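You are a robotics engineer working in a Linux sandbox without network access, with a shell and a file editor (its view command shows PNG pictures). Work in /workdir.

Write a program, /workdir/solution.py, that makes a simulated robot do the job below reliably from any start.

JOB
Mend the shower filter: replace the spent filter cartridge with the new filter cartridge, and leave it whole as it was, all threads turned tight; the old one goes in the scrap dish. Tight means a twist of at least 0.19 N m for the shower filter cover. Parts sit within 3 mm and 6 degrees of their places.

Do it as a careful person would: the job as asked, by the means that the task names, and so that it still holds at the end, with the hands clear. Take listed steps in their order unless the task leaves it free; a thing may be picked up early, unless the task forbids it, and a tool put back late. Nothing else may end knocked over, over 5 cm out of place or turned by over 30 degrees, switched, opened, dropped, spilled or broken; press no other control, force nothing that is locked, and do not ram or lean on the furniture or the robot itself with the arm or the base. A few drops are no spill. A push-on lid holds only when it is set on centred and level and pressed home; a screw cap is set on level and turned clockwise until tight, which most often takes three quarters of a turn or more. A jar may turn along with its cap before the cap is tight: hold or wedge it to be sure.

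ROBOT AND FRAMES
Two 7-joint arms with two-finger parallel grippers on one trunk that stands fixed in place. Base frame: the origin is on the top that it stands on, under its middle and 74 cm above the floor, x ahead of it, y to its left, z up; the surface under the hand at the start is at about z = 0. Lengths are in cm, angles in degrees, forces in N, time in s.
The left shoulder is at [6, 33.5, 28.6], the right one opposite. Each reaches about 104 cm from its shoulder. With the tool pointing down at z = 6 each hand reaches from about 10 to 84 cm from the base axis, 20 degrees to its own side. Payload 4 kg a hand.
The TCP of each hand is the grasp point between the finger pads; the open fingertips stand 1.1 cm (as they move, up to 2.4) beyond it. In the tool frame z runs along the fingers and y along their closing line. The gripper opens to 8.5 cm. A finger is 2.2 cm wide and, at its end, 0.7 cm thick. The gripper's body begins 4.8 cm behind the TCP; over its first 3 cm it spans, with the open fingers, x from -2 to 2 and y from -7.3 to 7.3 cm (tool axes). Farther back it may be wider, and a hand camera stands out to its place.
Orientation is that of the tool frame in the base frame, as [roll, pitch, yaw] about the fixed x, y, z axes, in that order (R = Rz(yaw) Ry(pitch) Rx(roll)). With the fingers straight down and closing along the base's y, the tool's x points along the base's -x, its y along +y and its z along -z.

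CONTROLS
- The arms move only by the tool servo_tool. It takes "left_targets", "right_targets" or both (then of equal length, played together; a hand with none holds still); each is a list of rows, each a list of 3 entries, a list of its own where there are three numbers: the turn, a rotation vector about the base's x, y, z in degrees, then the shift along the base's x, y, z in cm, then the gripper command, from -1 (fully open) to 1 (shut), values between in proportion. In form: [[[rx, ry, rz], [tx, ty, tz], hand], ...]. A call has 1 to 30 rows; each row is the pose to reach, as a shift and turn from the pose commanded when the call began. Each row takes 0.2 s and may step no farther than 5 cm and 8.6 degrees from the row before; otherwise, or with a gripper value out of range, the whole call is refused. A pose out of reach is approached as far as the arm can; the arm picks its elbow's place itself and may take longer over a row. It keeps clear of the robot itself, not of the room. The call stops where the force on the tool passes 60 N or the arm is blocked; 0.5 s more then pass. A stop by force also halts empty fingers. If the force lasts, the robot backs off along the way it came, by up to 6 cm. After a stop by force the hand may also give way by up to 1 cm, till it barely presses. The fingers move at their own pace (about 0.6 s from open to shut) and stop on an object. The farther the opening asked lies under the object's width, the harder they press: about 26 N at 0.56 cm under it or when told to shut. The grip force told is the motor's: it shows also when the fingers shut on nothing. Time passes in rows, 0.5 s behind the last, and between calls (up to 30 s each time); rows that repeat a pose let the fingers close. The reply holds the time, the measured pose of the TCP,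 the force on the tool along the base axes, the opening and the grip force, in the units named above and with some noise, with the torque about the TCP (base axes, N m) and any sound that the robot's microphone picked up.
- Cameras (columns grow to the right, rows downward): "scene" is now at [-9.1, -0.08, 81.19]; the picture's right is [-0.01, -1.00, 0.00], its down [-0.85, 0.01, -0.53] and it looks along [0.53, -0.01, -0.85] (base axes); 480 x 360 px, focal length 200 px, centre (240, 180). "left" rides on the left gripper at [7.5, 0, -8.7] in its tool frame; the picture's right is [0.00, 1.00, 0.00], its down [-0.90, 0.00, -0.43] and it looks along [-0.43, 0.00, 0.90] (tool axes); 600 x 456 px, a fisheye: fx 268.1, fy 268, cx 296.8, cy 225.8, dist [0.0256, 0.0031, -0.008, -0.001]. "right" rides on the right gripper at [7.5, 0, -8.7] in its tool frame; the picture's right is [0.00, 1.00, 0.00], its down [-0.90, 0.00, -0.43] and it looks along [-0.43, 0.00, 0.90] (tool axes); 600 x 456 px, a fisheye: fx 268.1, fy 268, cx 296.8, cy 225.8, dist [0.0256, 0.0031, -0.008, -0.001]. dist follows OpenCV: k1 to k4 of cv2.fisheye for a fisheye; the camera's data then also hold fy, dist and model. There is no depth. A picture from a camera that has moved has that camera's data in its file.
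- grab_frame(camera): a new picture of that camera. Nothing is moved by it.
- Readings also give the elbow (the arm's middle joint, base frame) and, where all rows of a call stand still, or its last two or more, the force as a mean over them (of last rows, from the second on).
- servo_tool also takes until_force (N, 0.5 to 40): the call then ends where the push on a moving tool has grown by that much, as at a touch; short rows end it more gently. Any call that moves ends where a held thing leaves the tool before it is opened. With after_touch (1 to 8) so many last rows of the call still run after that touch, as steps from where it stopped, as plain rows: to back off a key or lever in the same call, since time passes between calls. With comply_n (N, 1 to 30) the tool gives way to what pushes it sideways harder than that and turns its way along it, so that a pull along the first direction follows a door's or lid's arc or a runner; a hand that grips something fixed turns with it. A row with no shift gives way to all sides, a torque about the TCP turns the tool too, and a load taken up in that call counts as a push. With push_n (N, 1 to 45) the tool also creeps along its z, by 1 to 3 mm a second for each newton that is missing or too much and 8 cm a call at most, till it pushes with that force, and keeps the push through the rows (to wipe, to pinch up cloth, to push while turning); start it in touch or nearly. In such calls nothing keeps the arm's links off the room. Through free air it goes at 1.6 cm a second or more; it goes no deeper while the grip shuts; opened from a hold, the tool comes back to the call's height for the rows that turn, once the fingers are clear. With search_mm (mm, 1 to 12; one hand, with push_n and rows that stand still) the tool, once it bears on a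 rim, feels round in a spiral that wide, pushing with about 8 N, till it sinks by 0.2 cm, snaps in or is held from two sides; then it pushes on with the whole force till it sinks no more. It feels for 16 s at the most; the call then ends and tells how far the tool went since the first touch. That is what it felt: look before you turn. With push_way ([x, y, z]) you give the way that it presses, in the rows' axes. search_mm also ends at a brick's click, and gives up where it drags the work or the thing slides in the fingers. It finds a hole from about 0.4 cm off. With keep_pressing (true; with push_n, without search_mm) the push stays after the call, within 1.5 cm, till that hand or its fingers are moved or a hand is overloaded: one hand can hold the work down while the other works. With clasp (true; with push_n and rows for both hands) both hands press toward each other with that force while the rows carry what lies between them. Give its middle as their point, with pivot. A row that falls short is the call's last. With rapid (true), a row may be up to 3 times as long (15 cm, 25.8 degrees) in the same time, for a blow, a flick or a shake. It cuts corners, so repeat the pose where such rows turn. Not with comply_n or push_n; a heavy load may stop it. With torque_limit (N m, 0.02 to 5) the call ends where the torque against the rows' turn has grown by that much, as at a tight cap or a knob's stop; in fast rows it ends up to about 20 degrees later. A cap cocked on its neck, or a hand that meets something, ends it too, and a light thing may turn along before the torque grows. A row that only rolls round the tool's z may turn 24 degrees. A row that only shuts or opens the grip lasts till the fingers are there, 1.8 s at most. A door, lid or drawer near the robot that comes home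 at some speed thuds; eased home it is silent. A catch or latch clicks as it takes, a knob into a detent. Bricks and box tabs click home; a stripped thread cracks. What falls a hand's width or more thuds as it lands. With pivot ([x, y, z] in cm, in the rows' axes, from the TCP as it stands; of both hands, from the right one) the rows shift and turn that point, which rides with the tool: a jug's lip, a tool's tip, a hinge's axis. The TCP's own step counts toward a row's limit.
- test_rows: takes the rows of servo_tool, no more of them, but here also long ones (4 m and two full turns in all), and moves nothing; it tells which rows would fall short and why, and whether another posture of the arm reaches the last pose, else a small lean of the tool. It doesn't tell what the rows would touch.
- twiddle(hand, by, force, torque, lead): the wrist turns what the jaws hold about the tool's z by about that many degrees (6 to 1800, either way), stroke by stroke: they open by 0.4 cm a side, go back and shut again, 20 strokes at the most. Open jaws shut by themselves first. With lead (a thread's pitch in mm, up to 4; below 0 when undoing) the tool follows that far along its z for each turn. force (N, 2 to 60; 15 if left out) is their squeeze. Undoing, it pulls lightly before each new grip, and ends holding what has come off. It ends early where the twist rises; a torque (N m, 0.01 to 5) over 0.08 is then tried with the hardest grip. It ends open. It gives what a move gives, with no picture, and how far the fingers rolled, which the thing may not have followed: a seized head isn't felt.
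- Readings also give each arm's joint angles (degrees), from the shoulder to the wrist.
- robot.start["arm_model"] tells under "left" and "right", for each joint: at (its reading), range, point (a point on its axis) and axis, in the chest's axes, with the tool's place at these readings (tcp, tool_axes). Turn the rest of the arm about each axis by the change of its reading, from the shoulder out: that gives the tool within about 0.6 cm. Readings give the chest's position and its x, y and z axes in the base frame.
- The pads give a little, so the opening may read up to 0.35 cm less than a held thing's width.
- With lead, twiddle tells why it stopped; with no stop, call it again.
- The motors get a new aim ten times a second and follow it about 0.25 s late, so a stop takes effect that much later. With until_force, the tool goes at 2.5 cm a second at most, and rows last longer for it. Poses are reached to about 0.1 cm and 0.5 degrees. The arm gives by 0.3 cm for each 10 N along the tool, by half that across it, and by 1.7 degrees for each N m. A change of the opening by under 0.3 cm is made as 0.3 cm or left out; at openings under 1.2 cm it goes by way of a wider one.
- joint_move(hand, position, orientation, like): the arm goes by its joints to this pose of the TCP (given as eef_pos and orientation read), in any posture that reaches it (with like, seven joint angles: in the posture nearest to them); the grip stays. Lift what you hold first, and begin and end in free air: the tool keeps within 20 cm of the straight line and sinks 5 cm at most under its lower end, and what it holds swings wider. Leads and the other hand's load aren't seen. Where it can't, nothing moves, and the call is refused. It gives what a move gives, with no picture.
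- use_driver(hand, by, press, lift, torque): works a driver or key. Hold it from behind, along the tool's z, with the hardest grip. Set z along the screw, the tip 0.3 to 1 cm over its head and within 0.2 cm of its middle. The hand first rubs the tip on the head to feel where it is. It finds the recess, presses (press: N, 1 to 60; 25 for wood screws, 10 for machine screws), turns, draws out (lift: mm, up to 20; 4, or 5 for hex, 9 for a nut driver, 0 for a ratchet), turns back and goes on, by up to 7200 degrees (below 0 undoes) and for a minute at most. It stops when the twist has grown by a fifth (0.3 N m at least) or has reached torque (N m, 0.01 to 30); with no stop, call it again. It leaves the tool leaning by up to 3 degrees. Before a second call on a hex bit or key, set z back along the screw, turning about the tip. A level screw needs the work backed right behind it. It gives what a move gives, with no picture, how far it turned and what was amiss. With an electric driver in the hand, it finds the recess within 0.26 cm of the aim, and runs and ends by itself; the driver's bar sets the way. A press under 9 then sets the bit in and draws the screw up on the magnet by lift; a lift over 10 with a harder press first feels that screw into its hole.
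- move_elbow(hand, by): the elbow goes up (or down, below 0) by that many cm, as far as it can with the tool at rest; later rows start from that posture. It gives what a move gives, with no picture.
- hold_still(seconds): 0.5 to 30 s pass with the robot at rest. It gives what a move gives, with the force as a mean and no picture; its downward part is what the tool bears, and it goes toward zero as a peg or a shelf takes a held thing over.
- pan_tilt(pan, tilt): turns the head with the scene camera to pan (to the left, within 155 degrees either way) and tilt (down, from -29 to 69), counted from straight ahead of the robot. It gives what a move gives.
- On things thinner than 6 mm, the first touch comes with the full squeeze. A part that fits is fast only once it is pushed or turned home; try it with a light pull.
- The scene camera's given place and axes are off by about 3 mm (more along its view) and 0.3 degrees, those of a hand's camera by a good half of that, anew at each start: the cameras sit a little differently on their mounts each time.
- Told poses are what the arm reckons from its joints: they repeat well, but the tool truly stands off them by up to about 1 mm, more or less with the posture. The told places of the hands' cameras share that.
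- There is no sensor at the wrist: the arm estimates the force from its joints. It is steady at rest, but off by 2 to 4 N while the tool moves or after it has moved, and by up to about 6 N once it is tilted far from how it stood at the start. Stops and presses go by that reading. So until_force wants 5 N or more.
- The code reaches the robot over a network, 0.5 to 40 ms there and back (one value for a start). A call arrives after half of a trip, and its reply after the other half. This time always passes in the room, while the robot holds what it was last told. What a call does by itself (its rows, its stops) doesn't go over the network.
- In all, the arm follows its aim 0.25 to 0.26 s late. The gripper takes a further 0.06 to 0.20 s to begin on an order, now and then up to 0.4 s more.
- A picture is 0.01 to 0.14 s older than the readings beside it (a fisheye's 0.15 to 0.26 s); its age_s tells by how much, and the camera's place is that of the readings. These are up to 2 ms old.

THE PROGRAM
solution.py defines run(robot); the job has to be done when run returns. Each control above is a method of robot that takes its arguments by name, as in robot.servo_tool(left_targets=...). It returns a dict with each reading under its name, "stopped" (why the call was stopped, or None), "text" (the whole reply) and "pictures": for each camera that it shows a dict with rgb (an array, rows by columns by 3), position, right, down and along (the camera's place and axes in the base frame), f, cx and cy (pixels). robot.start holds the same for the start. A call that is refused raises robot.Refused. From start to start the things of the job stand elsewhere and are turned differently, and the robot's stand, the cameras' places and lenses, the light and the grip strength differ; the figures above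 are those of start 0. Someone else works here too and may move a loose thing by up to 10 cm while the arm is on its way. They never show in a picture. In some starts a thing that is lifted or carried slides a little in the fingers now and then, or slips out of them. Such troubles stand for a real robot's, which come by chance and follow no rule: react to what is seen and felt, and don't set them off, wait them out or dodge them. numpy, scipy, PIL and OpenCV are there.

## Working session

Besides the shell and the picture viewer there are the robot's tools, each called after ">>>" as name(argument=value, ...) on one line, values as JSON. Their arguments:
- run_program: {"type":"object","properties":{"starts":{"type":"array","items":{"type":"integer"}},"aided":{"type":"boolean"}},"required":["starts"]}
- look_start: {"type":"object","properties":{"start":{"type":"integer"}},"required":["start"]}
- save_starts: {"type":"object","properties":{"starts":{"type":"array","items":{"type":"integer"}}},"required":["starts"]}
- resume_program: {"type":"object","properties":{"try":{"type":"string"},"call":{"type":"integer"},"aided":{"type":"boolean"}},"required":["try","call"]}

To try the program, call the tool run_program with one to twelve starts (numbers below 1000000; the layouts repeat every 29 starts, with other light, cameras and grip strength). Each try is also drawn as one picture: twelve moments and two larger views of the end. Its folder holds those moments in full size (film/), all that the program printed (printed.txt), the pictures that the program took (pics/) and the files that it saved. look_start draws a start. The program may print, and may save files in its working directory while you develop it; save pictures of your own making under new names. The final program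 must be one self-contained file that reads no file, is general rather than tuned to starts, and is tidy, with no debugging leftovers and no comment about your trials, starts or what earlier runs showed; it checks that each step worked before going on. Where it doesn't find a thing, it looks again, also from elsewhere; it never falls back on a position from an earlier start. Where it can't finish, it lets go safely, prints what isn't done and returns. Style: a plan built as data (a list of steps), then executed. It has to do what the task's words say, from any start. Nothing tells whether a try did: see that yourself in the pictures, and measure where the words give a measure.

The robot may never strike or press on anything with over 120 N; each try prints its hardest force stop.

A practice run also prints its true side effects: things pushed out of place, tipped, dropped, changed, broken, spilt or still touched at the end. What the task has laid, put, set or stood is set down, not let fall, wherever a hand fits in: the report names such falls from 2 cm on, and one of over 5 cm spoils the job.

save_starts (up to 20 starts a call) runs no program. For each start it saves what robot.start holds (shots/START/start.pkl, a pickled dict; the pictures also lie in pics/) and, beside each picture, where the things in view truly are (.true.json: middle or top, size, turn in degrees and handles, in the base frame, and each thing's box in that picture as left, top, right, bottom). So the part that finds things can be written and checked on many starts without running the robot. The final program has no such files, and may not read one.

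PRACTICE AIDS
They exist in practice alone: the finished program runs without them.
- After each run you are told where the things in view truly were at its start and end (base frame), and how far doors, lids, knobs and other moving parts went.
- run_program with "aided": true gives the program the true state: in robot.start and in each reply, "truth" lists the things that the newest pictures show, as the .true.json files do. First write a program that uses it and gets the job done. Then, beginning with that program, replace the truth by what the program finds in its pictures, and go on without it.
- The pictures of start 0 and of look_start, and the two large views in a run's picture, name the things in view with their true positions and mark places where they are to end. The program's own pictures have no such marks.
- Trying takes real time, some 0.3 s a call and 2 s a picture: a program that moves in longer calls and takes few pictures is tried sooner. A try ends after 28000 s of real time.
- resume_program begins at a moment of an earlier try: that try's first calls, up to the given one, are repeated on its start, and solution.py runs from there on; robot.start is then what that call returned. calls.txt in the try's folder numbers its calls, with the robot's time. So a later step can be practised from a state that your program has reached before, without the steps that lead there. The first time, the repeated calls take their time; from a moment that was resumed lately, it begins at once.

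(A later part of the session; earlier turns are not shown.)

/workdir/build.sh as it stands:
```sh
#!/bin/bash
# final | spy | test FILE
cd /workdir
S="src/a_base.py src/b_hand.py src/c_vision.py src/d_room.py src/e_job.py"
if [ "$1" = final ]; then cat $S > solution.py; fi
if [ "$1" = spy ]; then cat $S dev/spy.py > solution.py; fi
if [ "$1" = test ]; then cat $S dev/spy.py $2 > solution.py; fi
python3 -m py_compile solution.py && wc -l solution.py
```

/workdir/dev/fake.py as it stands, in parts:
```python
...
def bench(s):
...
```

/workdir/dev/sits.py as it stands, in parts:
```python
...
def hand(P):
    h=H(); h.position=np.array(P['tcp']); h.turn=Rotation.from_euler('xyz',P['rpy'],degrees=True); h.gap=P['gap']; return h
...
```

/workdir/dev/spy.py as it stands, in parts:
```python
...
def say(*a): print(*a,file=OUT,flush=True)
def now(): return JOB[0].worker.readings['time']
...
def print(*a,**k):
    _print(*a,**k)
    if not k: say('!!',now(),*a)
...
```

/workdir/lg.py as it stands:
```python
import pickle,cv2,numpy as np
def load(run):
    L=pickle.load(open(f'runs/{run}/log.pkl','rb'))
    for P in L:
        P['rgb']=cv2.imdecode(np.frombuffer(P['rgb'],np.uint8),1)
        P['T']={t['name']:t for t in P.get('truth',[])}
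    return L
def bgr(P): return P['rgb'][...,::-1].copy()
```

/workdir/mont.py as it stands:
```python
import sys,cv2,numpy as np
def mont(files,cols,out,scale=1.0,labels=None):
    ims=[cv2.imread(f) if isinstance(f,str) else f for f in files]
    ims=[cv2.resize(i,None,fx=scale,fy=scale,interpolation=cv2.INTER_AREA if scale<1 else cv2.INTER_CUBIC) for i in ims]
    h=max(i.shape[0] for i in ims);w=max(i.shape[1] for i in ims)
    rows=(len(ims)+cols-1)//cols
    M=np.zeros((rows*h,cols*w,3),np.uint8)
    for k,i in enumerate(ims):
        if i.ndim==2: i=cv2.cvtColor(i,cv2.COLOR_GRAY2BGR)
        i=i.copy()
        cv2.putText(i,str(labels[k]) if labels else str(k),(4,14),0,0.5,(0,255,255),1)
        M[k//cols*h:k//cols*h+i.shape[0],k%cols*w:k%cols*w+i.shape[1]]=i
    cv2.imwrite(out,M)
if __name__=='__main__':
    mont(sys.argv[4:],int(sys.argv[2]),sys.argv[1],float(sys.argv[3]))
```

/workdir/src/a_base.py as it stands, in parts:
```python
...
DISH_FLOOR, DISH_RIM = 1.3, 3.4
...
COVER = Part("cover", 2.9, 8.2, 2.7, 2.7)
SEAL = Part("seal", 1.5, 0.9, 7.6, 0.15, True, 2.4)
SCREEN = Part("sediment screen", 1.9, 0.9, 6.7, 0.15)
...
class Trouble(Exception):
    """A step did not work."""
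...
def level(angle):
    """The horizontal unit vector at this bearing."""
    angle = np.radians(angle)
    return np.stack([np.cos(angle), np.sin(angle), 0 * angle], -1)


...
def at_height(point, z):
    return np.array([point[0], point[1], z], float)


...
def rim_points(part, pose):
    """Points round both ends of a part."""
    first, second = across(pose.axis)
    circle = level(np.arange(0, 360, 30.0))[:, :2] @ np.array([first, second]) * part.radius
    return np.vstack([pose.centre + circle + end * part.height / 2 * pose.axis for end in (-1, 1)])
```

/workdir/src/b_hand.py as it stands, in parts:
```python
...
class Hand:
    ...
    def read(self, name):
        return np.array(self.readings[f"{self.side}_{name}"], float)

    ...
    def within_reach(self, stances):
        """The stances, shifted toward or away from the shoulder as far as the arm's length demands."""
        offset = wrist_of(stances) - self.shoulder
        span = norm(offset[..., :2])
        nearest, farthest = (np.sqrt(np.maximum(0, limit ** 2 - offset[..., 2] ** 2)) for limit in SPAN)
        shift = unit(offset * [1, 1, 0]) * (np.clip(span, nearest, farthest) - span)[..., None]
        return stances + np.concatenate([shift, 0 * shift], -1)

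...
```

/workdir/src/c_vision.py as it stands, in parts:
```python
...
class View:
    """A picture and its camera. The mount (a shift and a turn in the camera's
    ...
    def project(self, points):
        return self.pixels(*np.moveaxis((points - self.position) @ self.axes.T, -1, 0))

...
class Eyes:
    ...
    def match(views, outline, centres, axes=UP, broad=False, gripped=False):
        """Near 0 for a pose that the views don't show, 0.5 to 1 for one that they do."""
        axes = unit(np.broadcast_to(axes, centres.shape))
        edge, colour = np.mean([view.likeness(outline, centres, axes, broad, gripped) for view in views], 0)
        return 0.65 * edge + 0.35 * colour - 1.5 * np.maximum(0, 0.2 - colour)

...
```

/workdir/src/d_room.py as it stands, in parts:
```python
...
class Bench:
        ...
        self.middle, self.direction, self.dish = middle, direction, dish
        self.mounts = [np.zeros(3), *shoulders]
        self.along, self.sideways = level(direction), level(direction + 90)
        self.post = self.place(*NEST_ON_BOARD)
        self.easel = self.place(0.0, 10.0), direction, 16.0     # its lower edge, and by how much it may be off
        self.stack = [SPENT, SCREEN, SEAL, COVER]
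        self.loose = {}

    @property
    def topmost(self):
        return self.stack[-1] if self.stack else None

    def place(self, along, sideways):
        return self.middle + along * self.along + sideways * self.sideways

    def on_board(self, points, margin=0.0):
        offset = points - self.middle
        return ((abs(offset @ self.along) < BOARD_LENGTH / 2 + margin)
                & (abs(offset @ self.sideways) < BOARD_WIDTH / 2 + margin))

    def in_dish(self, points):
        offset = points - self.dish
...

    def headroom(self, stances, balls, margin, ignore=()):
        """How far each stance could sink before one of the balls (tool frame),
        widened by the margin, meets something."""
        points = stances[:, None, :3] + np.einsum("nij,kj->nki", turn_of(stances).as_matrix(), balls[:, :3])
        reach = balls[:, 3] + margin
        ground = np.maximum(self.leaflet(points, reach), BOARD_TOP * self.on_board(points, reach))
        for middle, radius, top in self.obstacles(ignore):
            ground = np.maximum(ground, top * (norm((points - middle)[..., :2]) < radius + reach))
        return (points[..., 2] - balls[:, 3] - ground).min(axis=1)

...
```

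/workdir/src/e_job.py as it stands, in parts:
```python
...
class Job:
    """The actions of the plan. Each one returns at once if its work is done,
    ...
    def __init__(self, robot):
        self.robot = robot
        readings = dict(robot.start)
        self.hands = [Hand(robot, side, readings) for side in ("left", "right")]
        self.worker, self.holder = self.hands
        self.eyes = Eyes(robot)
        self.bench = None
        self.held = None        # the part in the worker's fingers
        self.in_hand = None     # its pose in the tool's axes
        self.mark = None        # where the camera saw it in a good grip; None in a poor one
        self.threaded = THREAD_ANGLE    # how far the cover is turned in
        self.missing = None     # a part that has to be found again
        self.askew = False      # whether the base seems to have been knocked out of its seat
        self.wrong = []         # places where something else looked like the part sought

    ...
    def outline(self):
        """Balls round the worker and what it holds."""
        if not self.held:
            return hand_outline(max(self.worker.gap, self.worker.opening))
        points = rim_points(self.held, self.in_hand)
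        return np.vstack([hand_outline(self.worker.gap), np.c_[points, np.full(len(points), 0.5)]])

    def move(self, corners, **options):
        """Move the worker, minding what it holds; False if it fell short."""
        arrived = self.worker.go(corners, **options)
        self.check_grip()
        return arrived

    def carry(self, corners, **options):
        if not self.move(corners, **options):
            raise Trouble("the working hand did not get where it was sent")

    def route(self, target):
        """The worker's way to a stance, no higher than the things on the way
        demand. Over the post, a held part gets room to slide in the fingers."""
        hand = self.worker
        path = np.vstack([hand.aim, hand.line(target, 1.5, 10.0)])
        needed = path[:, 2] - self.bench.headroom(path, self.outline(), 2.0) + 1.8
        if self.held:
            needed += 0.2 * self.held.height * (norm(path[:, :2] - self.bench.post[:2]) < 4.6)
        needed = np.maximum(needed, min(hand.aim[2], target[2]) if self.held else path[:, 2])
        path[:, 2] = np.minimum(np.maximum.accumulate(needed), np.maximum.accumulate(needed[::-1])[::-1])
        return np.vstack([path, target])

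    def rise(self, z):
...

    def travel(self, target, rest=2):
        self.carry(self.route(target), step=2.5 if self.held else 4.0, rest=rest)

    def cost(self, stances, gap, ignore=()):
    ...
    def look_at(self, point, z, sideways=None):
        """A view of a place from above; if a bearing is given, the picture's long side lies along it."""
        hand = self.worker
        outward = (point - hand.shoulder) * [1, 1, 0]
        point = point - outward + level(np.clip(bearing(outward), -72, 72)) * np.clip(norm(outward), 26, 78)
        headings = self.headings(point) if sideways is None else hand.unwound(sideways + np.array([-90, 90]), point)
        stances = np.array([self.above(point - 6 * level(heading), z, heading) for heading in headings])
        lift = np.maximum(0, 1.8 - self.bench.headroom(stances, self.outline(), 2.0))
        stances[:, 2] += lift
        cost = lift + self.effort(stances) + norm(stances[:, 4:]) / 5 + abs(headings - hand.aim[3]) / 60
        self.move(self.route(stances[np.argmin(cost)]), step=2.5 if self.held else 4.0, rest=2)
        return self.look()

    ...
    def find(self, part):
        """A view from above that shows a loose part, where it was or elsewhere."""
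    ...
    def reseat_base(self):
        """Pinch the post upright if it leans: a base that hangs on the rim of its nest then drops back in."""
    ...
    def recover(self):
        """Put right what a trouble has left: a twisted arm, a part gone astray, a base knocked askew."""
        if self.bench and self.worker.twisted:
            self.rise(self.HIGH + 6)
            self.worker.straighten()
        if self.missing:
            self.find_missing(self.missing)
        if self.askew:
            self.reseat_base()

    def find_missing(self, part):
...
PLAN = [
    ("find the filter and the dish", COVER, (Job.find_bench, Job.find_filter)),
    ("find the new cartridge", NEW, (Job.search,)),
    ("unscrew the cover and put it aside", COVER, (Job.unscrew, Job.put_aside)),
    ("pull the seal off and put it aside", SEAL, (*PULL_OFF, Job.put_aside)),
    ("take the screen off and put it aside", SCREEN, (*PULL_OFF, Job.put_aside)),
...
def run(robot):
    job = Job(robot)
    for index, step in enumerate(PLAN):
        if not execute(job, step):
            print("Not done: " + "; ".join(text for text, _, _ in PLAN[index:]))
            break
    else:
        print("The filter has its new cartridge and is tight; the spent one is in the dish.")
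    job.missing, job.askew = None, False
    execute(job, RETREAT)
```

```bash
cd /workdir && python3 - <<'E'
import glob,re,ast,math
n=0
for f in sorted(glob.glob('runs/*/trace.txt')):
    step='';prev=''
    L=open(f).read().split('\n')
    if not any('err [' in l for l in L): continue
    n+=1
    for i,l in enumerate(L):
        if l.startswith('=='): step=l
        m=re.match(r'\s+MOVED (.*?) (\[.*?\]) (\[.*?\]) (\S+)',l)
        if m:
            a,b=ast.literal_eval(m[2]),ast.literal_eval(m[3]); d=math.dist(a[:2],b[:2])
            if 2<d<11.5 and abs(a[2]-b[2])<0.15: print(f.split('/')[1],m[1],a,b,'%.1f'%d,step[:50],'|',L[i+1].strip()[:50])
print(n)
E
cat > dev/v1.py <<'E'
exec(open('/workdir/dev/vw.py').read())
L=load('050_start1017')
ims=[]
for n in (14,15,16,17):
    P=L[n]; v=View(P,P['mount']); im=P['rgb'][...,::-1].copy()
    for c,col in (((29.4,2.6,5.0),(0,0,255)),((37.1,2.5,5.0),(0,200,0))):
        q=v.project(np.array(c)); cv2.circle(im,(int(q[0]),int(q[1])),8,col,2)
    ims.append(im)
cv2.imwrite('v/a.png',np.vstack([np.hstack(ims[:2]),np.hstack(ims[2:])]))
E
python3 dev/v1.py
```

```text
033_start14 new filter cartridge [39.7, -7.7, 2.9] [45.6, -10.7, 2.9] 6.6 == fit the new cartridge 564.5 | 572.5 #142 find_loose<sight new cartridge n2 [39.7
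033_start26 steel sediment screen [43.7, 9.3, 1.4] [52.0, 8.3, 1.4] 8.4 == put the screen back 497.2 | 502.3 #74 find_loose<sight sediment screen n2 [43.
036_start11 filter seal [64.4, -22.9, 1.4] [65.9, -25.7, 1.4] 3.2 == put the seal back 361.4 | 374.0 #40 find_loose<refresh seal n1 [ 65.92 -25.7
036_start18 filter seal [45.1, -1.4, 1.4] [43.5, -4.1, 1.4] 3.1 == put the seal back 472.6 | 484.9 #57 find_dish<see_dish [27.18 14.13] 0.32 er
036_start25 shower filter leaflet [45.4, 10.4, 13.3] [45.2, 12.6, 13.3] 2.2 == pull the spent cartridge off and put it in the  | 372.7 #47 find_dish<see_dish [ 67.92 -13.81] 0.68 
037_start25 spent filter cartridge [69.6, -15.7, 3.4] [66.8, -15.8, 3.4] 2.8 == put the screen back 460.7 | 462.6 #64 find_loose<refresh cover n1 [ 55.69 -12.
037_start25 spent filter cartridge [65.4, -15.8, 3.4] [71.2, -15.8, 3.4] 5.8 == put the screen back 460.7 | 474.0 #67 find_held<seen_offset sediment screen x 
037_start25 spent filter cartridge [70.7, -15.8, 3.4] [65.8, -15.8, 3.4] 4.9 == put the screen back 460.7 | 498.2 #70 find_post<see_post sediment screen [ 26.
037_start25 spent filter cartridge [65.8, -15.8, 3.4] [70.7, -15.8, 3.4] 4.9 == put the screen back 460.7 | 507.7 #71 find_post<see_post sediment screen [ 26.
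037_start25 spent filter cartridge [71.1, -15.8, 3.4] [68.8, -15.8, 3.4] 2.3 == put the seal back 507.7 | 524.9 #76 find_held<seen_offset seal x [0.02 0.   
037_start25 spent filter cartridge [68.8, -15.8, 3.4] [71.2, -15.8, 3.4] 2.4 == put the seal back 507.7 | 526.6 #77 find_held<seen_offset seal x [0.01 0.   
037_start25 spent filter cartridge [71.2, -15.8, 3.4] [67.3, -15.8, 3.4] 3.9 == put the seal back 507.7 | 551.4 #78 find_post<see_post seal [ 26.26 -14.79] 
037_start25 spent filter cartridge [67.3, -15.8, 3.4] [71.0, -15.8, 3.4] 3.7 == screw the cover on tight 551.4 | 554.3 #79 find_dish<see_dish [ 68.31 -14.83] 0.77 
037_start25 spent filter cartridge [71.0, -15.8, 3.4] [67.3, -15.8, 3.4] 3.7 == screw the cover on tight 551.4 | 557.7 #80 find_loose<sight cover n2 [ 55.76 -12.25
037_start25 spent filter cartridge [67.3, -15.8, 3.4] [71.1, -15.9, 3.4] 3.8 == screw the cover on tight 551.4 | 567.0 #81 find_held<seen_offset cover x [0.02 0.  
037_start25 spent filter cartridge [71.1, -15.9, 3.4] [68.6, -15.9, 3.4] 2.5 == screw the cover on tight 551.4 | 568.5 #82 find_held<seen_offset cover x [0.02 0.  
037_start25 spent filter cartridge [68.6, -15.9, 3.4] [65.0, -15.8, 3.4] 3.6 == screw the cover on tight 551.4 | 572.3 #83 find_held<seen_offset cover x [0.03 0.  
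037_start25 spent filter cartridge [66.3, -15.8, 3.4] [70.0, -15.9, 3.4] 3.7 == screw the cover on tight 551.4 | 584.1 #85 find_post<straddle cover [ 26.34 -14.78]
039_start86 shower filter cover [37.4, -10.7, 5.0] [40.2, -14.9, 5.0] 5.0 == pull the spent cartridge off and put it in the  | 275.8 #23 hold_base<pull_off [ 25.95 -15.69   3.9 
040_start63 new filter cartridge [35.1, -3.1, 2.9] [36.8, -9.0, 2.9] 6.1 == pull the spent cartridge off and put it in the  | 212.1 #19 find_dish<see_dish [39.35 22.58] 0.67 er
040_start67 shower filter cover [43.6, -9.6, 5.0] [39.0, -2.0, 5.0] 8.9 == screw the cover on tight 387.2 | 389.3 #45 find_dish<see_dish [27.95 14.34] 0.63 er
044_start1012 steel sediment screen [45.9, 9.8, 1.4] [43.9, 4.5, 1.4] 5.7 == put the screen back 315.0 | 319.1 #32 find_loose<sight sediment screen n2 [45.
044_start14 filter seal [49.9, -7.4, 1.4] [51.8, -6.5, 1.4] 2.1 == put the seal back 342.2 | 356.6 #40 find_loose<refresh seal n1 [51.78 -6.46 
047_start22 shower filter base [18.9, -16.5, 16.7] [27.6, -21.5, 16.6] 10.0 == screw 97.6 | 285.6 #33 travel<views J [ 101.   49.   57.   79. 
047_start22 shower filter base [18.9, -16.5, 16.7] [27.6, -21.5, 16.6] 10.0 == screw 97.6 | 293.6 #36 travel<views J [ 101.   49.   58.   79. 
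047_start22 shower filter base [18.9, -16.5, 16.7] [27.6, -21.5, 16.7] 10.0 == screw 97.6 | 301.8 #39 travel<views J [ 100.   49.   57.   79. 
047_start22 shower filter base [18.9, -16.5, 16.6] [27.6, -21.5, 16.6] 10.0 == screw 97.6 | 309.9 #42 travel<views J [ 101.   49.   58.   79. 
047_start22 shower filter base [18.9, -16.5, 16.6] [27.6, -21.5, 16.6] 10.0 == screw 97.6 | 318.0 #45 travel<views J [ 100.   49.   57.   79. 
050_start1017 shower filter cover [29.4, 2.6, 5.0] [37.1, 2.5, 5.0] 7.7 == take the screen off and put it aside 160.2 | 163.7 #15 find_loose<refresh cover n1 [25.88 -7.67
050_start1017 shower filter cover [36.7, 2.6, 5.0] [35.9, 4.7, 5.0] 2.2 == pull the spent cartridge off and put it in the  | 272.1 #22 find_dish<see_dish [54.83 19.97] 0.78 er
050_start6 shower filter cover [26.0, -10.4, 5.0] [23.5, -5.4, 5.0] 5.6 == fit the new cartridge 275.6 | 278.1 #24 find_dish<see_dish [ 20.77 -21.84] 0.59 
105
```

View /workdir/v/a.png

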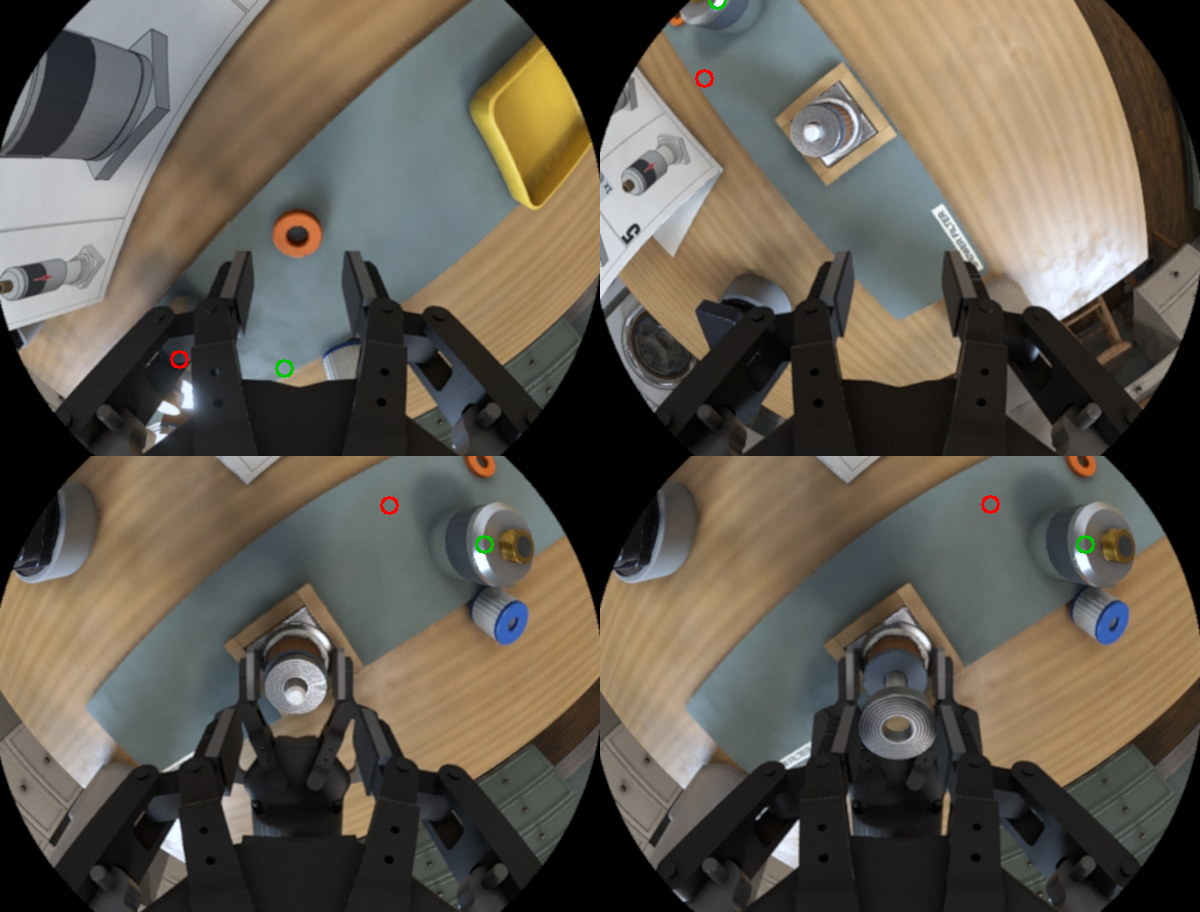

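```bash
cd /workdir && python3 - <<'E'
def sub(p,a,b):
    s=open(p).read(); assert s.count(a)==1,(a,s.count(a)); open(p,'w').write(s.replace(a,b))
R='src/d_room.py'; J='src/e_job.py'
sub(R,'''    def place(self, along, sideways):''','''    @property
    def clutter(self):
        """The height of the tallest thing that somebody may move."""
        return max([DISH_RIM] + [rim_points(part, pose)[:, 2].max() for part, pose in self.loose.items()])

    def place(self, along, sideways):''')
sub(R,'''    def headroom(self, stances, balls, margin, ignore=()):
        """How far each stance could sink before one of the balls (tool frame),
        widened by the margin, meets something."""''','''    def headroom(self, stances, balls, margin, ignore=(), lowest=0.0):
        """How far each stance could sink before one of the balls (tool frame),
        widened by the margin, meets something or reaches the lowest height."""''')
sub(R,'''        return (points[..., 2] - balls[:, 3] - ground).min(axis=1)''','''        return (points[..., 2] - balls[:, 3] - np.maximum(ground, lowest)).min(axis=1)''')
sub(J,'''        """The worker's way to a stance, no higher than the things on the way
        demand. Over the post, a held part gets room to slide in the fingers."""''','''        """The worker's way to above a stance, clear of the loose things wherever they
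        may be by now. Over the post, a held part gets room to slide in the fingers."""''')
sub(J,'''self.bench.headroom(path, self.outline(), 2.0) + 1.8
        if self.held:''','''self.bench.headroom(path, self.outline(), 2.0, lowest=self.bench.clutter) + 1.8
        if self.held:''')
sub(J,'''        return np.vstack([path, target])
''','''        return hand.within_reach(path)
''')
sub(J,'''    def travel(self, target, rest=2):
        self.carry(self.route(target), step=2.5 if self.held else 4.0, rest=rest)
''','''    def approach(self, target, rest=2):
        """Take the worker over a stance and ease it down into it; False if it fell short."""
        return (self.move(self.route(target), step=2.5 if self.held else 4.0, rest=0)
                and self.move(target, step=1.0, rest=rest, until_force=15))

    def travel(self, target, rest=2):
        if not self.approach(target, rest):
            self.blocked = True
            raise Trouble("the working hand was held up on its way")
''')
sub(J,'''        self.move(self.route(stances[np.argmin(cost)]), step=2.5 if self.held else 4.0, rest=2)
''','''        self.approach(stances[np.argmin(cost)])
''')
sub(J,'''        self.wrong = []         # places''','''        self.blocked = False    # whether the worker has met something that was not expected there
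        self.wrong = []         # places''')
sub(J,'''        """Put right what a trouble has left: a twisted arm, a part gone astray, a base knocked askew."""''','''        """Put right what a trouble has left: a twisted arm, parts gone astray, a base knocked askew."""''')
sub(J,'''        if self.askew:
            self.reseat_base()
''','''        if self.blocked:
            self.blocked = False
            for part in list(self.bench.loose):
                self.find(part)
        if self.askew:
            self.reseat_base()
''')
sub(J,'''    job.missing, job.askew = None, False
''','''    job.missing, job.askew, job.blocked = None, False, False
''')
E
./build.sh spy; grep -n "route(\|self.carry(\|self.move(" src/e_job.py; cat dev/t_drop.py
```

```text
1737 solution.py
47:        if not self.move(corners, **options):
50:    def route(self, target):
63:        self.move(self.worker.within_reach(self.worker.at(max(self.worker.aim[2], z))))
67:        return (self.move(self.route(target), step=2.5 if self.held else 4.0, rest=0)
68:                and self.move(target, step=1.0, rest=rest, until_force=15))
438:        self.carry(hand.shifted(2.5 * UP), step=1.5, rest=2)
592:            self.carry(hand.at(POST_TOP + 2.2 + self.held.height / 2 + depth), step=1.5, rest=2)
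683:            self.carry(self.worker.shifted(distance / steps * UP), step=0.4, rest=0, pressing=True)
742:            self.carry(self.holding_stance(bench.post + offset, POST_TOP + 1.5, heading), step=2, rest=2)


# ---- recovery practice: let go of parts on the way
RNG=[]; DONE=set()
_carry=Job.carry
def carry(s,corners,**k):
    h=s.worker
    if not RNG: RNG.append(np.random.default_rng(int(abs(100*s.robot.start['left_eef_pos'][0]+7919*s.robot.start['right_eef_pos'][1]))+SEED))
    rng=RNG[0]; who=sys._getframe(1).f_code.co_name; key=(s.step,s.held)
    if s.held and key not in DONE and len(DONE)<MAXDROPS and rng.random()<CHANCE.get(who,0)*WEIGHT[s.held]:
        DONE.add(key)
        path=h.line(corners,1.0,5.0); n=max(1,int(len(path)*rng.uniform(0.15,0.95))); path=path[:n].copy()
        if who=='travel' and norm((path[-1,:3]-s.bench.post)[:2])>5:
            end=path[-1].copy(); end[4:]+=lean_to(level(end[3]+180*rng.integers(2)),rng.uniform(0,TILT))[:2]; end[2]+=0.7
            path=np.vstack([path,end])
        h.go(path,step=2.5,rest=0,pressing=True)
        say('!! DROP',s.held.name,who,h.aim)
        h.grip(min(8.5,2*s.held.radius+1.0)); h.go(h.aim,rest=2,pressing=True)
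        s.check_grip()
    return _carry(s,corners,**k)
Job.carry=carry
SEED=0; MAXDROPS=3; TILT=40
CHANCE={'travel':0.25,'lift_off':0.15,'put_on':0.15}
WEIGHT={COVER:1.0,SEAL:0.6,SCREEN:0.6,SPENT:1.2,NEW:1.6}
```

```bash
cd /workdir && cat > dev/t_stale.py <<'E'

# ---- the cover is not where it is believed to be, and stands at the spot chosen for a ring
DONE=set(); _free=Job.free_spot
def free_spot(s):
    spot,heading=_free(s)
    if s.held in (SEAL,SCREEN) and s.held not in DONE and COVER in s.bench.loose:
        DONE.add(s.held); rng=np.random.default_rng(int(s.bench.post[0]*100)+len(DONE))
        true=s.bench.loose[COVER].centre.copy(); away=np.sign((true-s.bench.post)@s.bench.along)
        s.bench.loose[COVER].centre=true+9*level(rng.uniform(0,360))
        spot=at_height(true,0)+away*rng.uniform(0,7)*s.bench.along
        say('TW staged',true,spot,heading)
    return spot,heading
Job.free_spot=free_spot
del PLAN[5:]
E
sed -i 's/^_carry=Job.carry/_carry=Job.move/; s/^Job.carry=carry/Job.move=carry/; s/who=sys._getframe(1).f_code.co_name; key/who=sys._getframe(2).f_code.co_name*("until_force" not in k); key/' dev/t_drop.py; grep -n "who=" dev/t_drop.py; ./build.sh test dev/t_stale.py
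```

```text
9:    rng=RNG[0]; who=sys._getframe(2).f_code.co_name*("until_force" not in k); key=(s.step,s.held)
13:        if who=='travel' and norm((path[-1,:3]-s.bench.post)[:2])>5:
1751 solution.py
```

>>> run_program(starts=[2,10,5,14,7,22], aided=true)

```text
start 2: the program ran to its end; ended at 248 s after 134 calls; force stops 0; side effects: none; picture: runs/051_start2/film.png
truly, at the start (base frame, cm): new filter cartridge middle [42.5, -2.0, 2.4], turned -175.0 degrees; shower filter cover middle [25.4, -9.8, 6.8], turned 45.0 degrees; scrap top [54.7, 20.3, 1.3], turned 45.0 degrees; shower filter leaflet middle [24.8, 25.8, 13.3], turned 52.0 degrees; scrap dish middle [54.7, 20.3, 2.2], turned 45.0 degrees; shower filter work board middle [36.4, 4.6, 0.9], turned 45.0 degrees; shower filter base middle [25.4, -9.8, 4.8], turned 45.0 degrees
truly, at the end (base frame, cm): new filter cartridge middle [42.5, -2.0, 2.4], turned -175.0 degrees; steel sediment screen middle [39.9, 13.0, 1.4], turned 22.0 degrees; filter seal middle [34.0, 7.1, 1.4], turned 36.0 degrees; shower filter cover middle [29.3, 2.6, 5.0], turned 104.0 degrees; spent filter cartridge middle [25.3, -9.8, 4.7], turned 45.0 degrees; scrap top [54.6, 20.3, 1.3], turned 45.0 degrees; shower filter leaflet middle [24.8, 25.8, 13.3], turned 52.0 degrees; shower filter work board middle [36.4, 4.6, 0.9], turned 45.0 degrees; scrap dish middle [54.6, 20.3, 2.2], turned 45.0 degrees; shower filter base middle [25.3, -9.8, 4.8], turned 45.0 degrees
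take the screen off and put it aside: the working hand was held up on its way
The filter has its new cartridge and is tight; the spent one is in the dish.

start 10: the program ran to its end; ended at 276 s after 146 calls; force stops 0; side effects: none; picture: runs/051_start10/film.png
truly, at the start (base frame, cm): new filter cartridge middle [28.1, 1.9, 2.9], turned 37.0 degrees; shower filter cover middle [25.1, 24.0, 6.8], turned -90.0 degrees; scrap top [25.7, -18.0, 1.3], turned -90.0 degrees; shower filter leaflet middle [50.5, 1.5, 13.3], turned -103.0 degrees; shower filter work board middle [27.5, 6.0, 0.9], turned -90.0 degrees; scrap dish middle [25.7, -18.0, 2.2], turned -90.0 degrees; shower filter base middle [25.1, 24.0, 4.8], turned -90.0 degrees
truly, at the end (base frame, cm): new filter cartridge middle [28.1, 1.9, 2.9], turned 37.0 degrees; steel sediment screen middle [24.0, -5.5, 1.4], turned 58.0 degrees; filter seal middle [31.1, -5.6, 1.4], turned -49.0 degrees; shower filter cover middle [31.1, 13.9, 5.0], turned -64.0 degrees; spent filter cartridge middle [25.2, 23.9, 4.7], turned -90.0 degrees; scrap top [25.7, -18.0, 1.3], turned -90.0 degrees; scrap dish middle [25.7, -18.0, 2.2], turned -90.0 degrees; shower filter work board middle [27.5, 6.0, 0.9], turned -90.0 degrees; shower filter leaflet middle [50.5, 1.5, 13.3], turned -103.0 degrees; shower filter base middle [25.2, 23.9, 4.8], turned -90.0 degrees
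pull the seal off and put it aside: the working hand was held up on its way
take the screen off and put it aside: the working hand was held up on its way
The filter has its new cartridge and is tight; the spent one is in the dish.

start 5: the program ran to its end; ended at 241 s after 128 calls; force stops 0; side effects: none; picture: runs/051_start5/film.png
truly, at the start (base frame, cm): new filter cartridge middle [35.2, -3.1, 2.9], turned 161.0 degrees; shower filter cover middle [39.9, -19.0, 6.8], turned 90.0 degrees; scrap top [39.3, 23.0, 1.3], turned 90.0 degrees; scrap dish middle [39.3, 23.0, 2.2], turned 90.0 degrees; shower filter work board middle [37.5, -1.0, 0.9], turned 90.0 degrees; shower filter leaflet middle [16.0, 3.9, 13.3], turned 91.0 degrees; shower filter base middle [39.9, -19.0, 4.8], turned 90.0 degrees
truly, at the end (base frame, cm): new filter cartridge middle [35.2, -3.1, 2.9], turned 161.0 degrees; steel sediment screen middle [39.4, -36.4, 1.4], turned 124.0 degrees; filter seal middle [41.2, -7.4, 1.4], turned 141.0 degrees; shower filter cover middle [39.4, -31.4, 5.0], turned 121.0 degrees; spent filter cartridge middle [40.0, -19.1, 4.7], turned 90.0 degrees; scrap top [39.3, 23.0, 1.3], turned 90.0 degrees; shower filter base middle [40.0, -19.1, 4.8], turned 90.0 degrees; shower filter work board middle [37.5, -1.0, 0.9], turned 90.0 degrees
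pull the seal off and put it aside: the working hand was held up on its way
The filter has its new cartridge and is tight; the spent one is in the dish.

start 14: the program ran to its end; ended at 253 s after 140 calls; force stops 0; side effects: none; picture: runs/051_start14/film.png
truly, at the start (base frame, cm): new filter cartridge middle [39.7, -7.8, 2.9], turned 154.0 degrees; shower filter cover middle [31.0, -9.9, 6.8], turned 0.0 degrees; scrap top [73.0, -9.3, 1.3], turned 0.0 degrees; shower filter leaflet middle [60.8, 12.7, 13.3], turned 3.0 degrees; shower filter work board middle [49.0, -7.5, 0.9], turned 0.0 degrees; scrap dish middle [73.0, -9.3, 2.2], turned 0.0 degrees; shower filter base middle [31.0, -9.9, 4.8], turned 0.0 degrees
truly, at the end (base frame, cm): new filter cartridge middle [39.7, -7.7, 2.9], turned 154.0 degrees; steel sediment screen middle [56.0, -11.1, 1.4], turned -46.0 degrees; filter seal middle [47.0, -11.0, 1.4], turned -101.0 degrees; shower filter cover middle [18.6, -9.1, 5.0], turned 39.0 degrees; spent filter cartridge middle [31.0, -9.8, 4.7], turned 0.0 degrees; scrap top [73.0, -9.3, 1.3], turned 0.0 degrees; shower filter work board middle [49.0, -7.5, 0.9], turned 0.0 degrees; shower filter leaflet middle [60.8, 12.7, 13.3], turned 3.0 degrees; scrap dish middle [73.0, -9.3, 2.2], turned 0.0 degrees; shower filter base middle [31.0, -9.8, 4.8], turned 0.0 degrees
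pull the seal off and put it aside: the working hand was held up on its way
take the screen off and put it aside: the working hand was held up on its way
The filter has its new cartridge and is tight; the spent one is in the dish.

start 7: the program ran to its end; ended at 273 s after 143 calls; force stops 0; side effects: none; picture: runs/051_start7/film.png
truly, at the start (base frame, cm): new filter cartridge middle [35.9, 10.6, 2.9], turned 4.0 degrees; shower filter cover middle [55.8, -13.5, 6.8], turned 135.0 degrees; scrap top [25.7, 15.8, 1.3], turned 135.0 degrees; shower filter leaflet middle [33.2, -23.5, 13.3], turned 136.0 degrees; shower filter work board middle [41.4, -2.5, 0.9], turned 135.0 degrees; scrap dish middle [25.7, 15.8, 2.2], turned 135.0 degrees; shower filter base middle [55.8, -13.5, 4.8], turned 135.0 degrees
truly, at the end (base frame, cm): new filter cartridge middle [35.9, 10.6, 2.9], turned 4.0 degrees; steel sediment screen middle [28.5, 5.2, 1.4], turned -45.0 degrees; filter seal middle [36.3, 2.4, 1.4], turned 160.0 degrees; shower filter cover middle [44.9, -6.1, 5.0], turned -163.0 degrees; spent filter cartridge middle [55.8, -13.6, 4.7], turned 135.0 degrees; scrap top [25.7, 15.7, 1.3], turned 135.0 degrees; scrap dish middle [25.7, 15.7, 2.2], turned 135.0 degrees; shower filter work board middle [41.4, -2.5, 0.9], turned 135.0 degrees; shower filter leaflet middle [33.2, -23.5, 13.3], turned 136.0 degrees; shower filter base middle [55.8, -13.6, 4.8], turned 135.0 degrees
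pull the seal off and put it aside: the working hand was held up on its way
take the screen off and put it aside: the working hand was held up on its way
The filter has its new cartridge and is tight; the spent one is in the dish.

start 22: the program ran to its end; ended at 221 s after 122 calls; force stops 0; side effects: none; picture: runs/051_start22/film.png
truly, at the start (base frame, cm): new filter cartridge middle [36.9, -18.9, 2.9], turned 124.0 degrees; shower filter cover middle [26.0, -14.9, 6.8], turned 0.0 degrees; scrap top [68.0, -14.3, 1.3], turned 0.0 degrees; shower filter leaflet middle [37.7, 9.0, 13.3], turned -4.0 degrees; shower filter work board middle [44.0, -12.5, 0.9], turned 0.0 degrees; scrap dish middle [68.0, -14.3, 2.2], turned 0.0 degrees; shower filter base middle [26.0, -14.9, 4.8], turned 0.0 degrees
truly, at the end (base frame, cm): new filter cartridge middle [36.7, -18.9, 2.9], turned 124.0 degrees; steel sediment screen middle [54.8, -8.0, 1.4], turned -20.0 degrees; filter seal middle [49.6, -8.8, 1.4], turned -157.0 degrees; shower filter cover middle [41.3, -14.7, 5.0], turned 44.0 degrees; spent filter cartridge middle [25.8, -14.9, 4.7], turned 0.0 degrees; scrap top [67.8, -14.3, 1.3], turned 0.0 degrees; scrap dish middle [67.8, -14.3, 2.2], turned 0.0 degrees; shower filter work board middle [43.9, -12.4, 0.9], turned 0.0 degrees; shower filter leaflet middle [37.7, 9.0, 13.3], turned -4.0 degrees; shower filter base middle [25.8, -14.9, 4.8], turned 0.0 degrees
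The filter has its new cartridge and is tight; the spent one is in the dish.
```

```bash
cd /workdir && ./build.sh test dev/t_drop.py
```

```text
1761 solution.py
```

>>> run_program(starts=[9,3,17,19,25,28,21,26], aided=true)

```text
start 9: the program ran to its end; ended at 579 s after 346 calls; force stops 0; side effects: none; picture: runs/052_start9/film.png
truly, at the start (base frame, cm): new filter cartridge middle [38.3, 13.4, 2.4], turned 45.0 degrees; shower filter cover middle [55.8, -13.5, 6.8], turned 135.0 degrees; scrap top [25.7, 15.8, 1.3], turned 135.0 degrees; shower filter base middle [55.8, -13.5, 4.8], turned 135.0 degrees; shower filter leaflet middle [25.3, -21.4, 13.3], turned 136.0 degrees; shower filter work board middle [41.4, -2.5, 0.9], turned 135.0 degrees; scrap dish middle [25.7, 15.8, 2.2], turned 135.0 degrees
truly, at the end (base frame, cm): new filter cartridge middle [33.7, 7.5, 2.9], turned 135.0 degrees; steel sediment screen middle [67.2, -28.2, 1.4], turned 161.0 degrees; shower filter cover middle [43.5, -9.8, 5.0], turned -163.0 degrees; spent filter cartridge middle [26.1, 15.7, 3.3], turned 176.0 degrees; scrap top [25.7, 15.7, 1.3], turned 135.0 degrees; shower filter work board middle [41.4, -2.6, 0.9], turned 135.0 degrees; scrap dish middle [25.7, 15.7, 2.2], turned 135.0 degrees; shower filter base middle [55.8, -13.6, 4.8], turned 136.0 degrees; shower filter leaflet middle [25.4, -23.2, 13.3], turned 131.0 degrees
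pull the seal off and put it aside: the seal slipped out of the fingers
fit the new cartridge: the new cartridge slipped out of the fingers
fit the new cartridge: the working hand was held up on its way
fit the new cartridge: the working hand was held up on its way
fit the new cartridge: the working hand was held up on its way
fit the new cartridge: the working hand was held up on its way
fit the new cartridge: the working hand was held up on its way
fit the new cartridge: the working hand was held up on its way
Not done: fit the new cartridge; put the screen back; put the seal back; screw the cover on tight; see that the spent cartridge is in the dish

start 3: the program ran to its end; ended at 636 s after 453 calls; force stops 0; side effects: none; picture: runs/052_start3/film.png
truly, at the start (base frame, cm): new filter cartridge middle [47.2, -1.2, 2.9], turned 36.0 degrees; shower filter cover middle [32.5, -9.8, 6.8], turned 45.0 degrees; scrap top [61.7, 20.3, 1.3], turned 45.0 degrees; shower filter work board middle [43.5, 4.6, 0.9], turned 45.0 degrees; shower filter leaflet middle [27.3, 24.9, 13.3], turned 55.0 degrees; scrap dish middle [61.7, 20.3, 2.2], turned 45.0 degrees; shower filter base middle [32.5, -9.8, 4.8], turned 45.0 degrees
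truly, at the end (base frame, cm): shower filter cover middle [32.1, -9.7, 6.8], turned -89.0 degrees; spent filter cartridge middle [61.4, 19.9, 3.3], turned 50.0 degrees; scrap top [61.5, 20.3, 1.3], turned 45.0 degrees; scrap dish middle [61.5, 20.3, 2.2], turned 45.0 degrees; shower filter leaflet middle [27.3, 24.9, 13.3], turned 55.0 degrees; shower filter work board middle [43.2, 4.7, 0.9], turned 45.0 degrees
unscrew the cover and put it aside: the cover slipped out of the fingers
pull the seal off and put it aside: the seal slipped out of the fingers
put the screen back: the sediment screen slipped out of the fingers
The filter has its new cartridge and is tight; the spent one is in the dish.

start 17: the program ran to its end; ended at 681 s after 466 calls; force stops 0; side effects: none; picture: runs/052_start17/film.png
truly, at the start (base frame, cm): new filter cartridge middle [48.1, 2.4, 2.9], turned -102.0 degrees; shower filter cover middle [44.9, -24.0, 6.8], turned 90.0 degrees; scrap top [44.3, 18.0, 1.3], turned 90.0 degrees; scrap dish middle [44.3, 18.0, 2.2], turned 90.0 degrees; shower filter work board middle [42.5, -6.0, 0.9], turned 90.0 degrees; shower filter leaflet middle [17.4, -1.9, 13.3], turned 91.0 degrees; shower filter base middle [44.9, -24.0, 4.8], turned 90.0 degrees
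truly, at the end (base frame, cm): new filter cartridge middle [45.0, -24.1, 4.7], turned -104.0 degrees; shower filter cover middle [45.0, -24.1, 6.8], turned 107.0 degrees; spent filter cartridge middle [45.1, 17.8, 3.3], turned 8.0 degrees; scrap top [44.8, 17.9, 1.3], turned 91.0 degrees; scrap dish middle [44.8, 17.9, 2.2], turned 91.0 degrees; shower filter leaflet middle [17.2, -1.9, 13.3], turned 92.0 degrees; shower filter work board middle [42.6, -6.1, 0.9], turned 90.0 degrees
pull the seal off and put it aside: the seal slipped out of the fingers
pull the seal off and put it aside: the seal is not as it was seen before
pull the seal off and put it aside: the seal is not as it was seen before
pull the spent cartridge off and put it in the dish: the spent cartridge slipped out of the fingers
The filter has its new cartridge and is tight; the spent one is in the dish.

start 19: the program ran to its end; ended at 555 s after 373 calls; force stops 0; side effects: none; picture: runs/052_start19/film.png
truly, at the start (base frame, cm): new filter cartridge middle [27.1, 6.5, 2.9], turned -110.0 degrees; shower filter cover middle [25.1, 24.0, 6.8], turned -90.0 degrees; scrap top [25.7, -18.0, 1.3], turned -90.0 degrees; shower filter leaflet middle [49.6, -5.0, 13.3], turned -80.0 degrees; shower filter work board middle [27.5, 6.0, 0.9], turned -90.0 degrees; shower filter base middle [25.1, 24.0, 4.8], turned -90.0 degrees; scrap dish middle [25.7, -18.0, 2.2], turned -90.0 degrees
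truly, at the end (base frame, cm): new filter cartridge middle [25.3, 23.9, 4.7], turned 20.0 degrees; shower filter cover middle [25.3, 23.9, 6.8], turned -65.0 degrees; spent filter cartridge middle [25.5, -17.9, 3.3], turned 1.0 degrees; scrap top [25.8, -18.1, 1.3], turned -90.0 degrees; scrap dish middle [25.8, -18.1, 2.2], turned -90.0 degrees; shower filter leaflet middle [49.6, -5.0, 13.3], turned -80.0 degrees
fit the new cartridge: the new cartridge slipped out of the fingers
The filter has its new cartridge and is tight; the spent one is in the dish.

start 25: the program ran to its end; ended at 875 s after 580 calls; force stops 0; side effects: sf new on the floor; picture: runs/052_start25/film.png
truly, at the start (base frame, cm): new filter cartridge middle [42.7, -11.0, 2.9], turned 2.0 degrees; shower filter cover middle [26.0, -14.9, 6.8], turned 0.0 degrees; scrap top [68.0, -14.3, 1.3], turned 0.0 degrees; shower filter leaflet middle [45.6, 10.3, 13.3], turned -10.0 degrees; shower filter work board middle [44.0, -12.5, 0.9], turned 0.0 degrees; shower filter base middle [26.0, -14.9, 4.8], turned 0.0 degrees; scrap dish middle [68.0, -14.3, 2.2], turned 0.0 degrees
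truly, at the end (base frame, cm): new filter cartridge middle [33.1, -91.3, -71.9], turned -4.0 degrees; steel sediment screen middle [36.1, -8.9, 1.4], turned -115.0 degrees; filter seal middle [37.6, -15.9, 1.4], turned -55.0 degrees; shower filter cover middle [55.5, -12.1, 5.0], turned -98.0 degrees; spent filter cartridge middle [67.7, -14.7, 3.3], turned 84.0 degrees; scrap top [68.0, -14.2, 1.3], turned 0.0 degrees; shower filter leaflet middle [45.6, 10.3, 13.3], turned -10.0 degrees; shower filter work board middle [44.1, -12.3, 0.9], turned 0.0 degrees; shower filter base middle [26.1, -14.7, 4.8], turned 0.0 degrees; scrap dish middle [68.0, -14.2, 2.2], turned 0.0 degrees
unscrew the cover and put it aside: the cover slipped out of the fingers
pull the seal off and put it aside: the seal slipped out of the fingers
pull the spent cartridge off and put it in the dish: the spent cartridge slipped out of the fingers
fit the new cartridge: the new cartridge slipped out of the fingers
fit the new cartridge: the new cartridge is not as it was seen before
fit the new cartridge: the new cartridge is not as it was seen before
fit the new cartridge: the new cartridge is not as it was seen before
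fit the new cartridge: the new cartridge is not as it was seen before
fit the new cartridge: the new cartridge is not as it was seen before
fit the new cartridge: the new cartridge is not as it was seen before
Not done: fit the new cartridge; put the screen back; put the seal back; screw the cover on tight; see that the spent cartridge is in the dish

start 28: the program ran to its end; ended at 746 s after 520 calls; force stops 0; side effects: none; picture: runs/052_start28/film.png
truly, at the start (base frame, cm): new filter cartridge middle [57.6, -12.9, 2.9], turned 111.0 degrees; shower filter cover middle [26.0, -14.9, 6.8], turned 0.0 degrees; scrap top [68.0, -14.3, 1.3], turned 0.0 degrees; shower filter leaflet middle [49.9, 7.8, 13.3], turned 5.0 degrees; shower filter work board middle [44.0, -12.5, 0.9], turned 0.0 degrees; shower filter base middle [26.0, -14.9, 4.8], turned 0.0 degrees; scrap dish middle [68.0, -14.3, 2.2], turned 0.0 degrees
truly, at the end (base frame, cm): shower filter cover middle [25.7, -15.0, 6.8], turned -71.0 degrees; spent filter cartridge middle [67.6, -14.7, 3.3], turned -154.0 degrees; scrap top [67.8, -14.4, 1.3], turned 0.0 degrees; scrap dish middle [67.8, -14.4, 2.2], turned 0.0 degrees; shower filter leaflet middle [49.9, 7.8, 13.3], turned 5.0 degrees; shower filter work board middle [43.7, -12.6, 0.9], turned 0.0 degrees
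unscrew the cover and put it aside: the cover slipped out of the fingers
unscrew the cover and put it aside: the cover slipped out of the fingers
unscrew the cover and put it aside: the cover slipped out of the fingers
pull the seal off and put it aside: the seal slipped out of the fingers
take the screen off and put it aside: the sediment screen slipped out of the fingers
take the screen off and put it aside: the cover slipped out of the fingers
The filter has its new cartridge and is tight; the spent one is in the dish.

start 21: the program ran to its end; ended at 621 s after 446 calls; force stops 0; side effects: none; picture: runs/052_start21/film.png
truly, at the start (base frame, cm): new filter cartridge middle [44.5, -3.3, 2.9], turned 159.0 degrees; shower filter cover middle [55.8, -13.5, 6.8], turned 135.0 degrees; scrap top [25.7, 15.8, 1.3], turned 135.0 degrees; scrap dish middle [25.7, 15.8, 2.2], turned 135.0 degrees; shower filter work board middle [41.4, -2.5, 0.9], turned 135.0 degrees; shower filter leaflet middle [23.2, -19.2, 13.3], turned 126.0 degrees; shower filter base middle [55.8, -13.5, 4.8], turned 135.0 degrees
truly, at the end (base frame, cm): new filter cartridge middle [56.0, -13.5, 4.7], turned 158.0 degrees; shower filter cover middle [56.0, -13.5, 6.8], turned 164.0 degrees; spent filter cartridge middle [26.2, 15.7, 3.3], turned 175.0 degrees; scrap top [25.8, 15.7, 1.3], turned 135.0 degrees; scrap dish middle [25.8, 15.7, 2.2], turned 135.0 degrees; shower filter leaflet middle [23.2, -19.2, 13.3], turned 126.0 degrees; shower filter work board middle [41.5, -2.5, 0.9], turned 135.0 degrees
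put the screen back: the sediment screen slipped out of the fingers
put the seal back: the seal slipped out of the fingers
put the seal back: the seal slipped out of the fingers
The filter has its new cartridge and is tight; the spent one is in the dish.

start 26: the program ran to its end; ended at 709 s after 476 calls; force stops 0; side effects: sf new on the floor; picture: runs/052_start26/film.png
truly, at the start (base frame, cm): new filter cartridge middle [48.6, 1.7, 2.9], turned -55.0 degrees; shower filter cover middle [32.5, -9.8, 6.8], turned 45.0 degrees; scrap top [61.7, 20.3, 1.3], turned 45.0 degrees; shower filter leaflet middle [27.0, 23.6, 13.3], turned 56.0 degrees; shower filter base middle [32.5, -9.8, 4.8], turned 45.0 degrees; shower filter work board middle [43.5, 4.6, 0.9], turned 45.0 degrees; scrap dish middle [61.7, 20.3, 2.2], turned 45.0 degrees
truly, at the end (base frame, cm): new filter cartridge middle [-44.3, -98.2, -71.9], turned 128.0 degrees; steel sediment screen middle [46.0, 9.6, 1.4], turned 39.0 degrees; filter seal middle [21.4, -14.4, 1.4], turned 6.0 degrees; shower filter cover middle [36.2, 2.8, 5.0], turned -127.0 degrees; spent filter cartridge middle [61.7, 19.9, 3.3], turned 52.0 degrees; scrap top [61.6, 20.4, 1.3], turned 45.0 degrees; shower filter base middle [32.2, -9.7, 4.8], turned 45.0 degrees; shower filter work board middle [43.4, 4.7, 0.9], turned 45.0 degrees; shower filter leaflet middle [25.9, 25.0, 13.3], turned 53.0 degrees
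unscrew the cover and put it aside: the cover slipped out of the fingers
take the screen off and put it aside: the sediment screen slipped out of the fingers
fit the new cartridge: the new cartridge slipped out of the fingers
fit the new cartridge: the new cartridge was not found
fit the new cartridge: the new cartridge is not as it was seen before
fit the new cartridge: the new cartridge is not as it was seen before
fit the new cartridge: the new cartridge is not as it was seen before
fit the new cartridge: the new cartridge is not as it was seen before
fit the new cartridge: the new cartridge is not as it was seen before
Not done: fit the new cartridge; put the screen back; put the seal back; screw the cover on tight; see that the spent cartridge is in the dish
```

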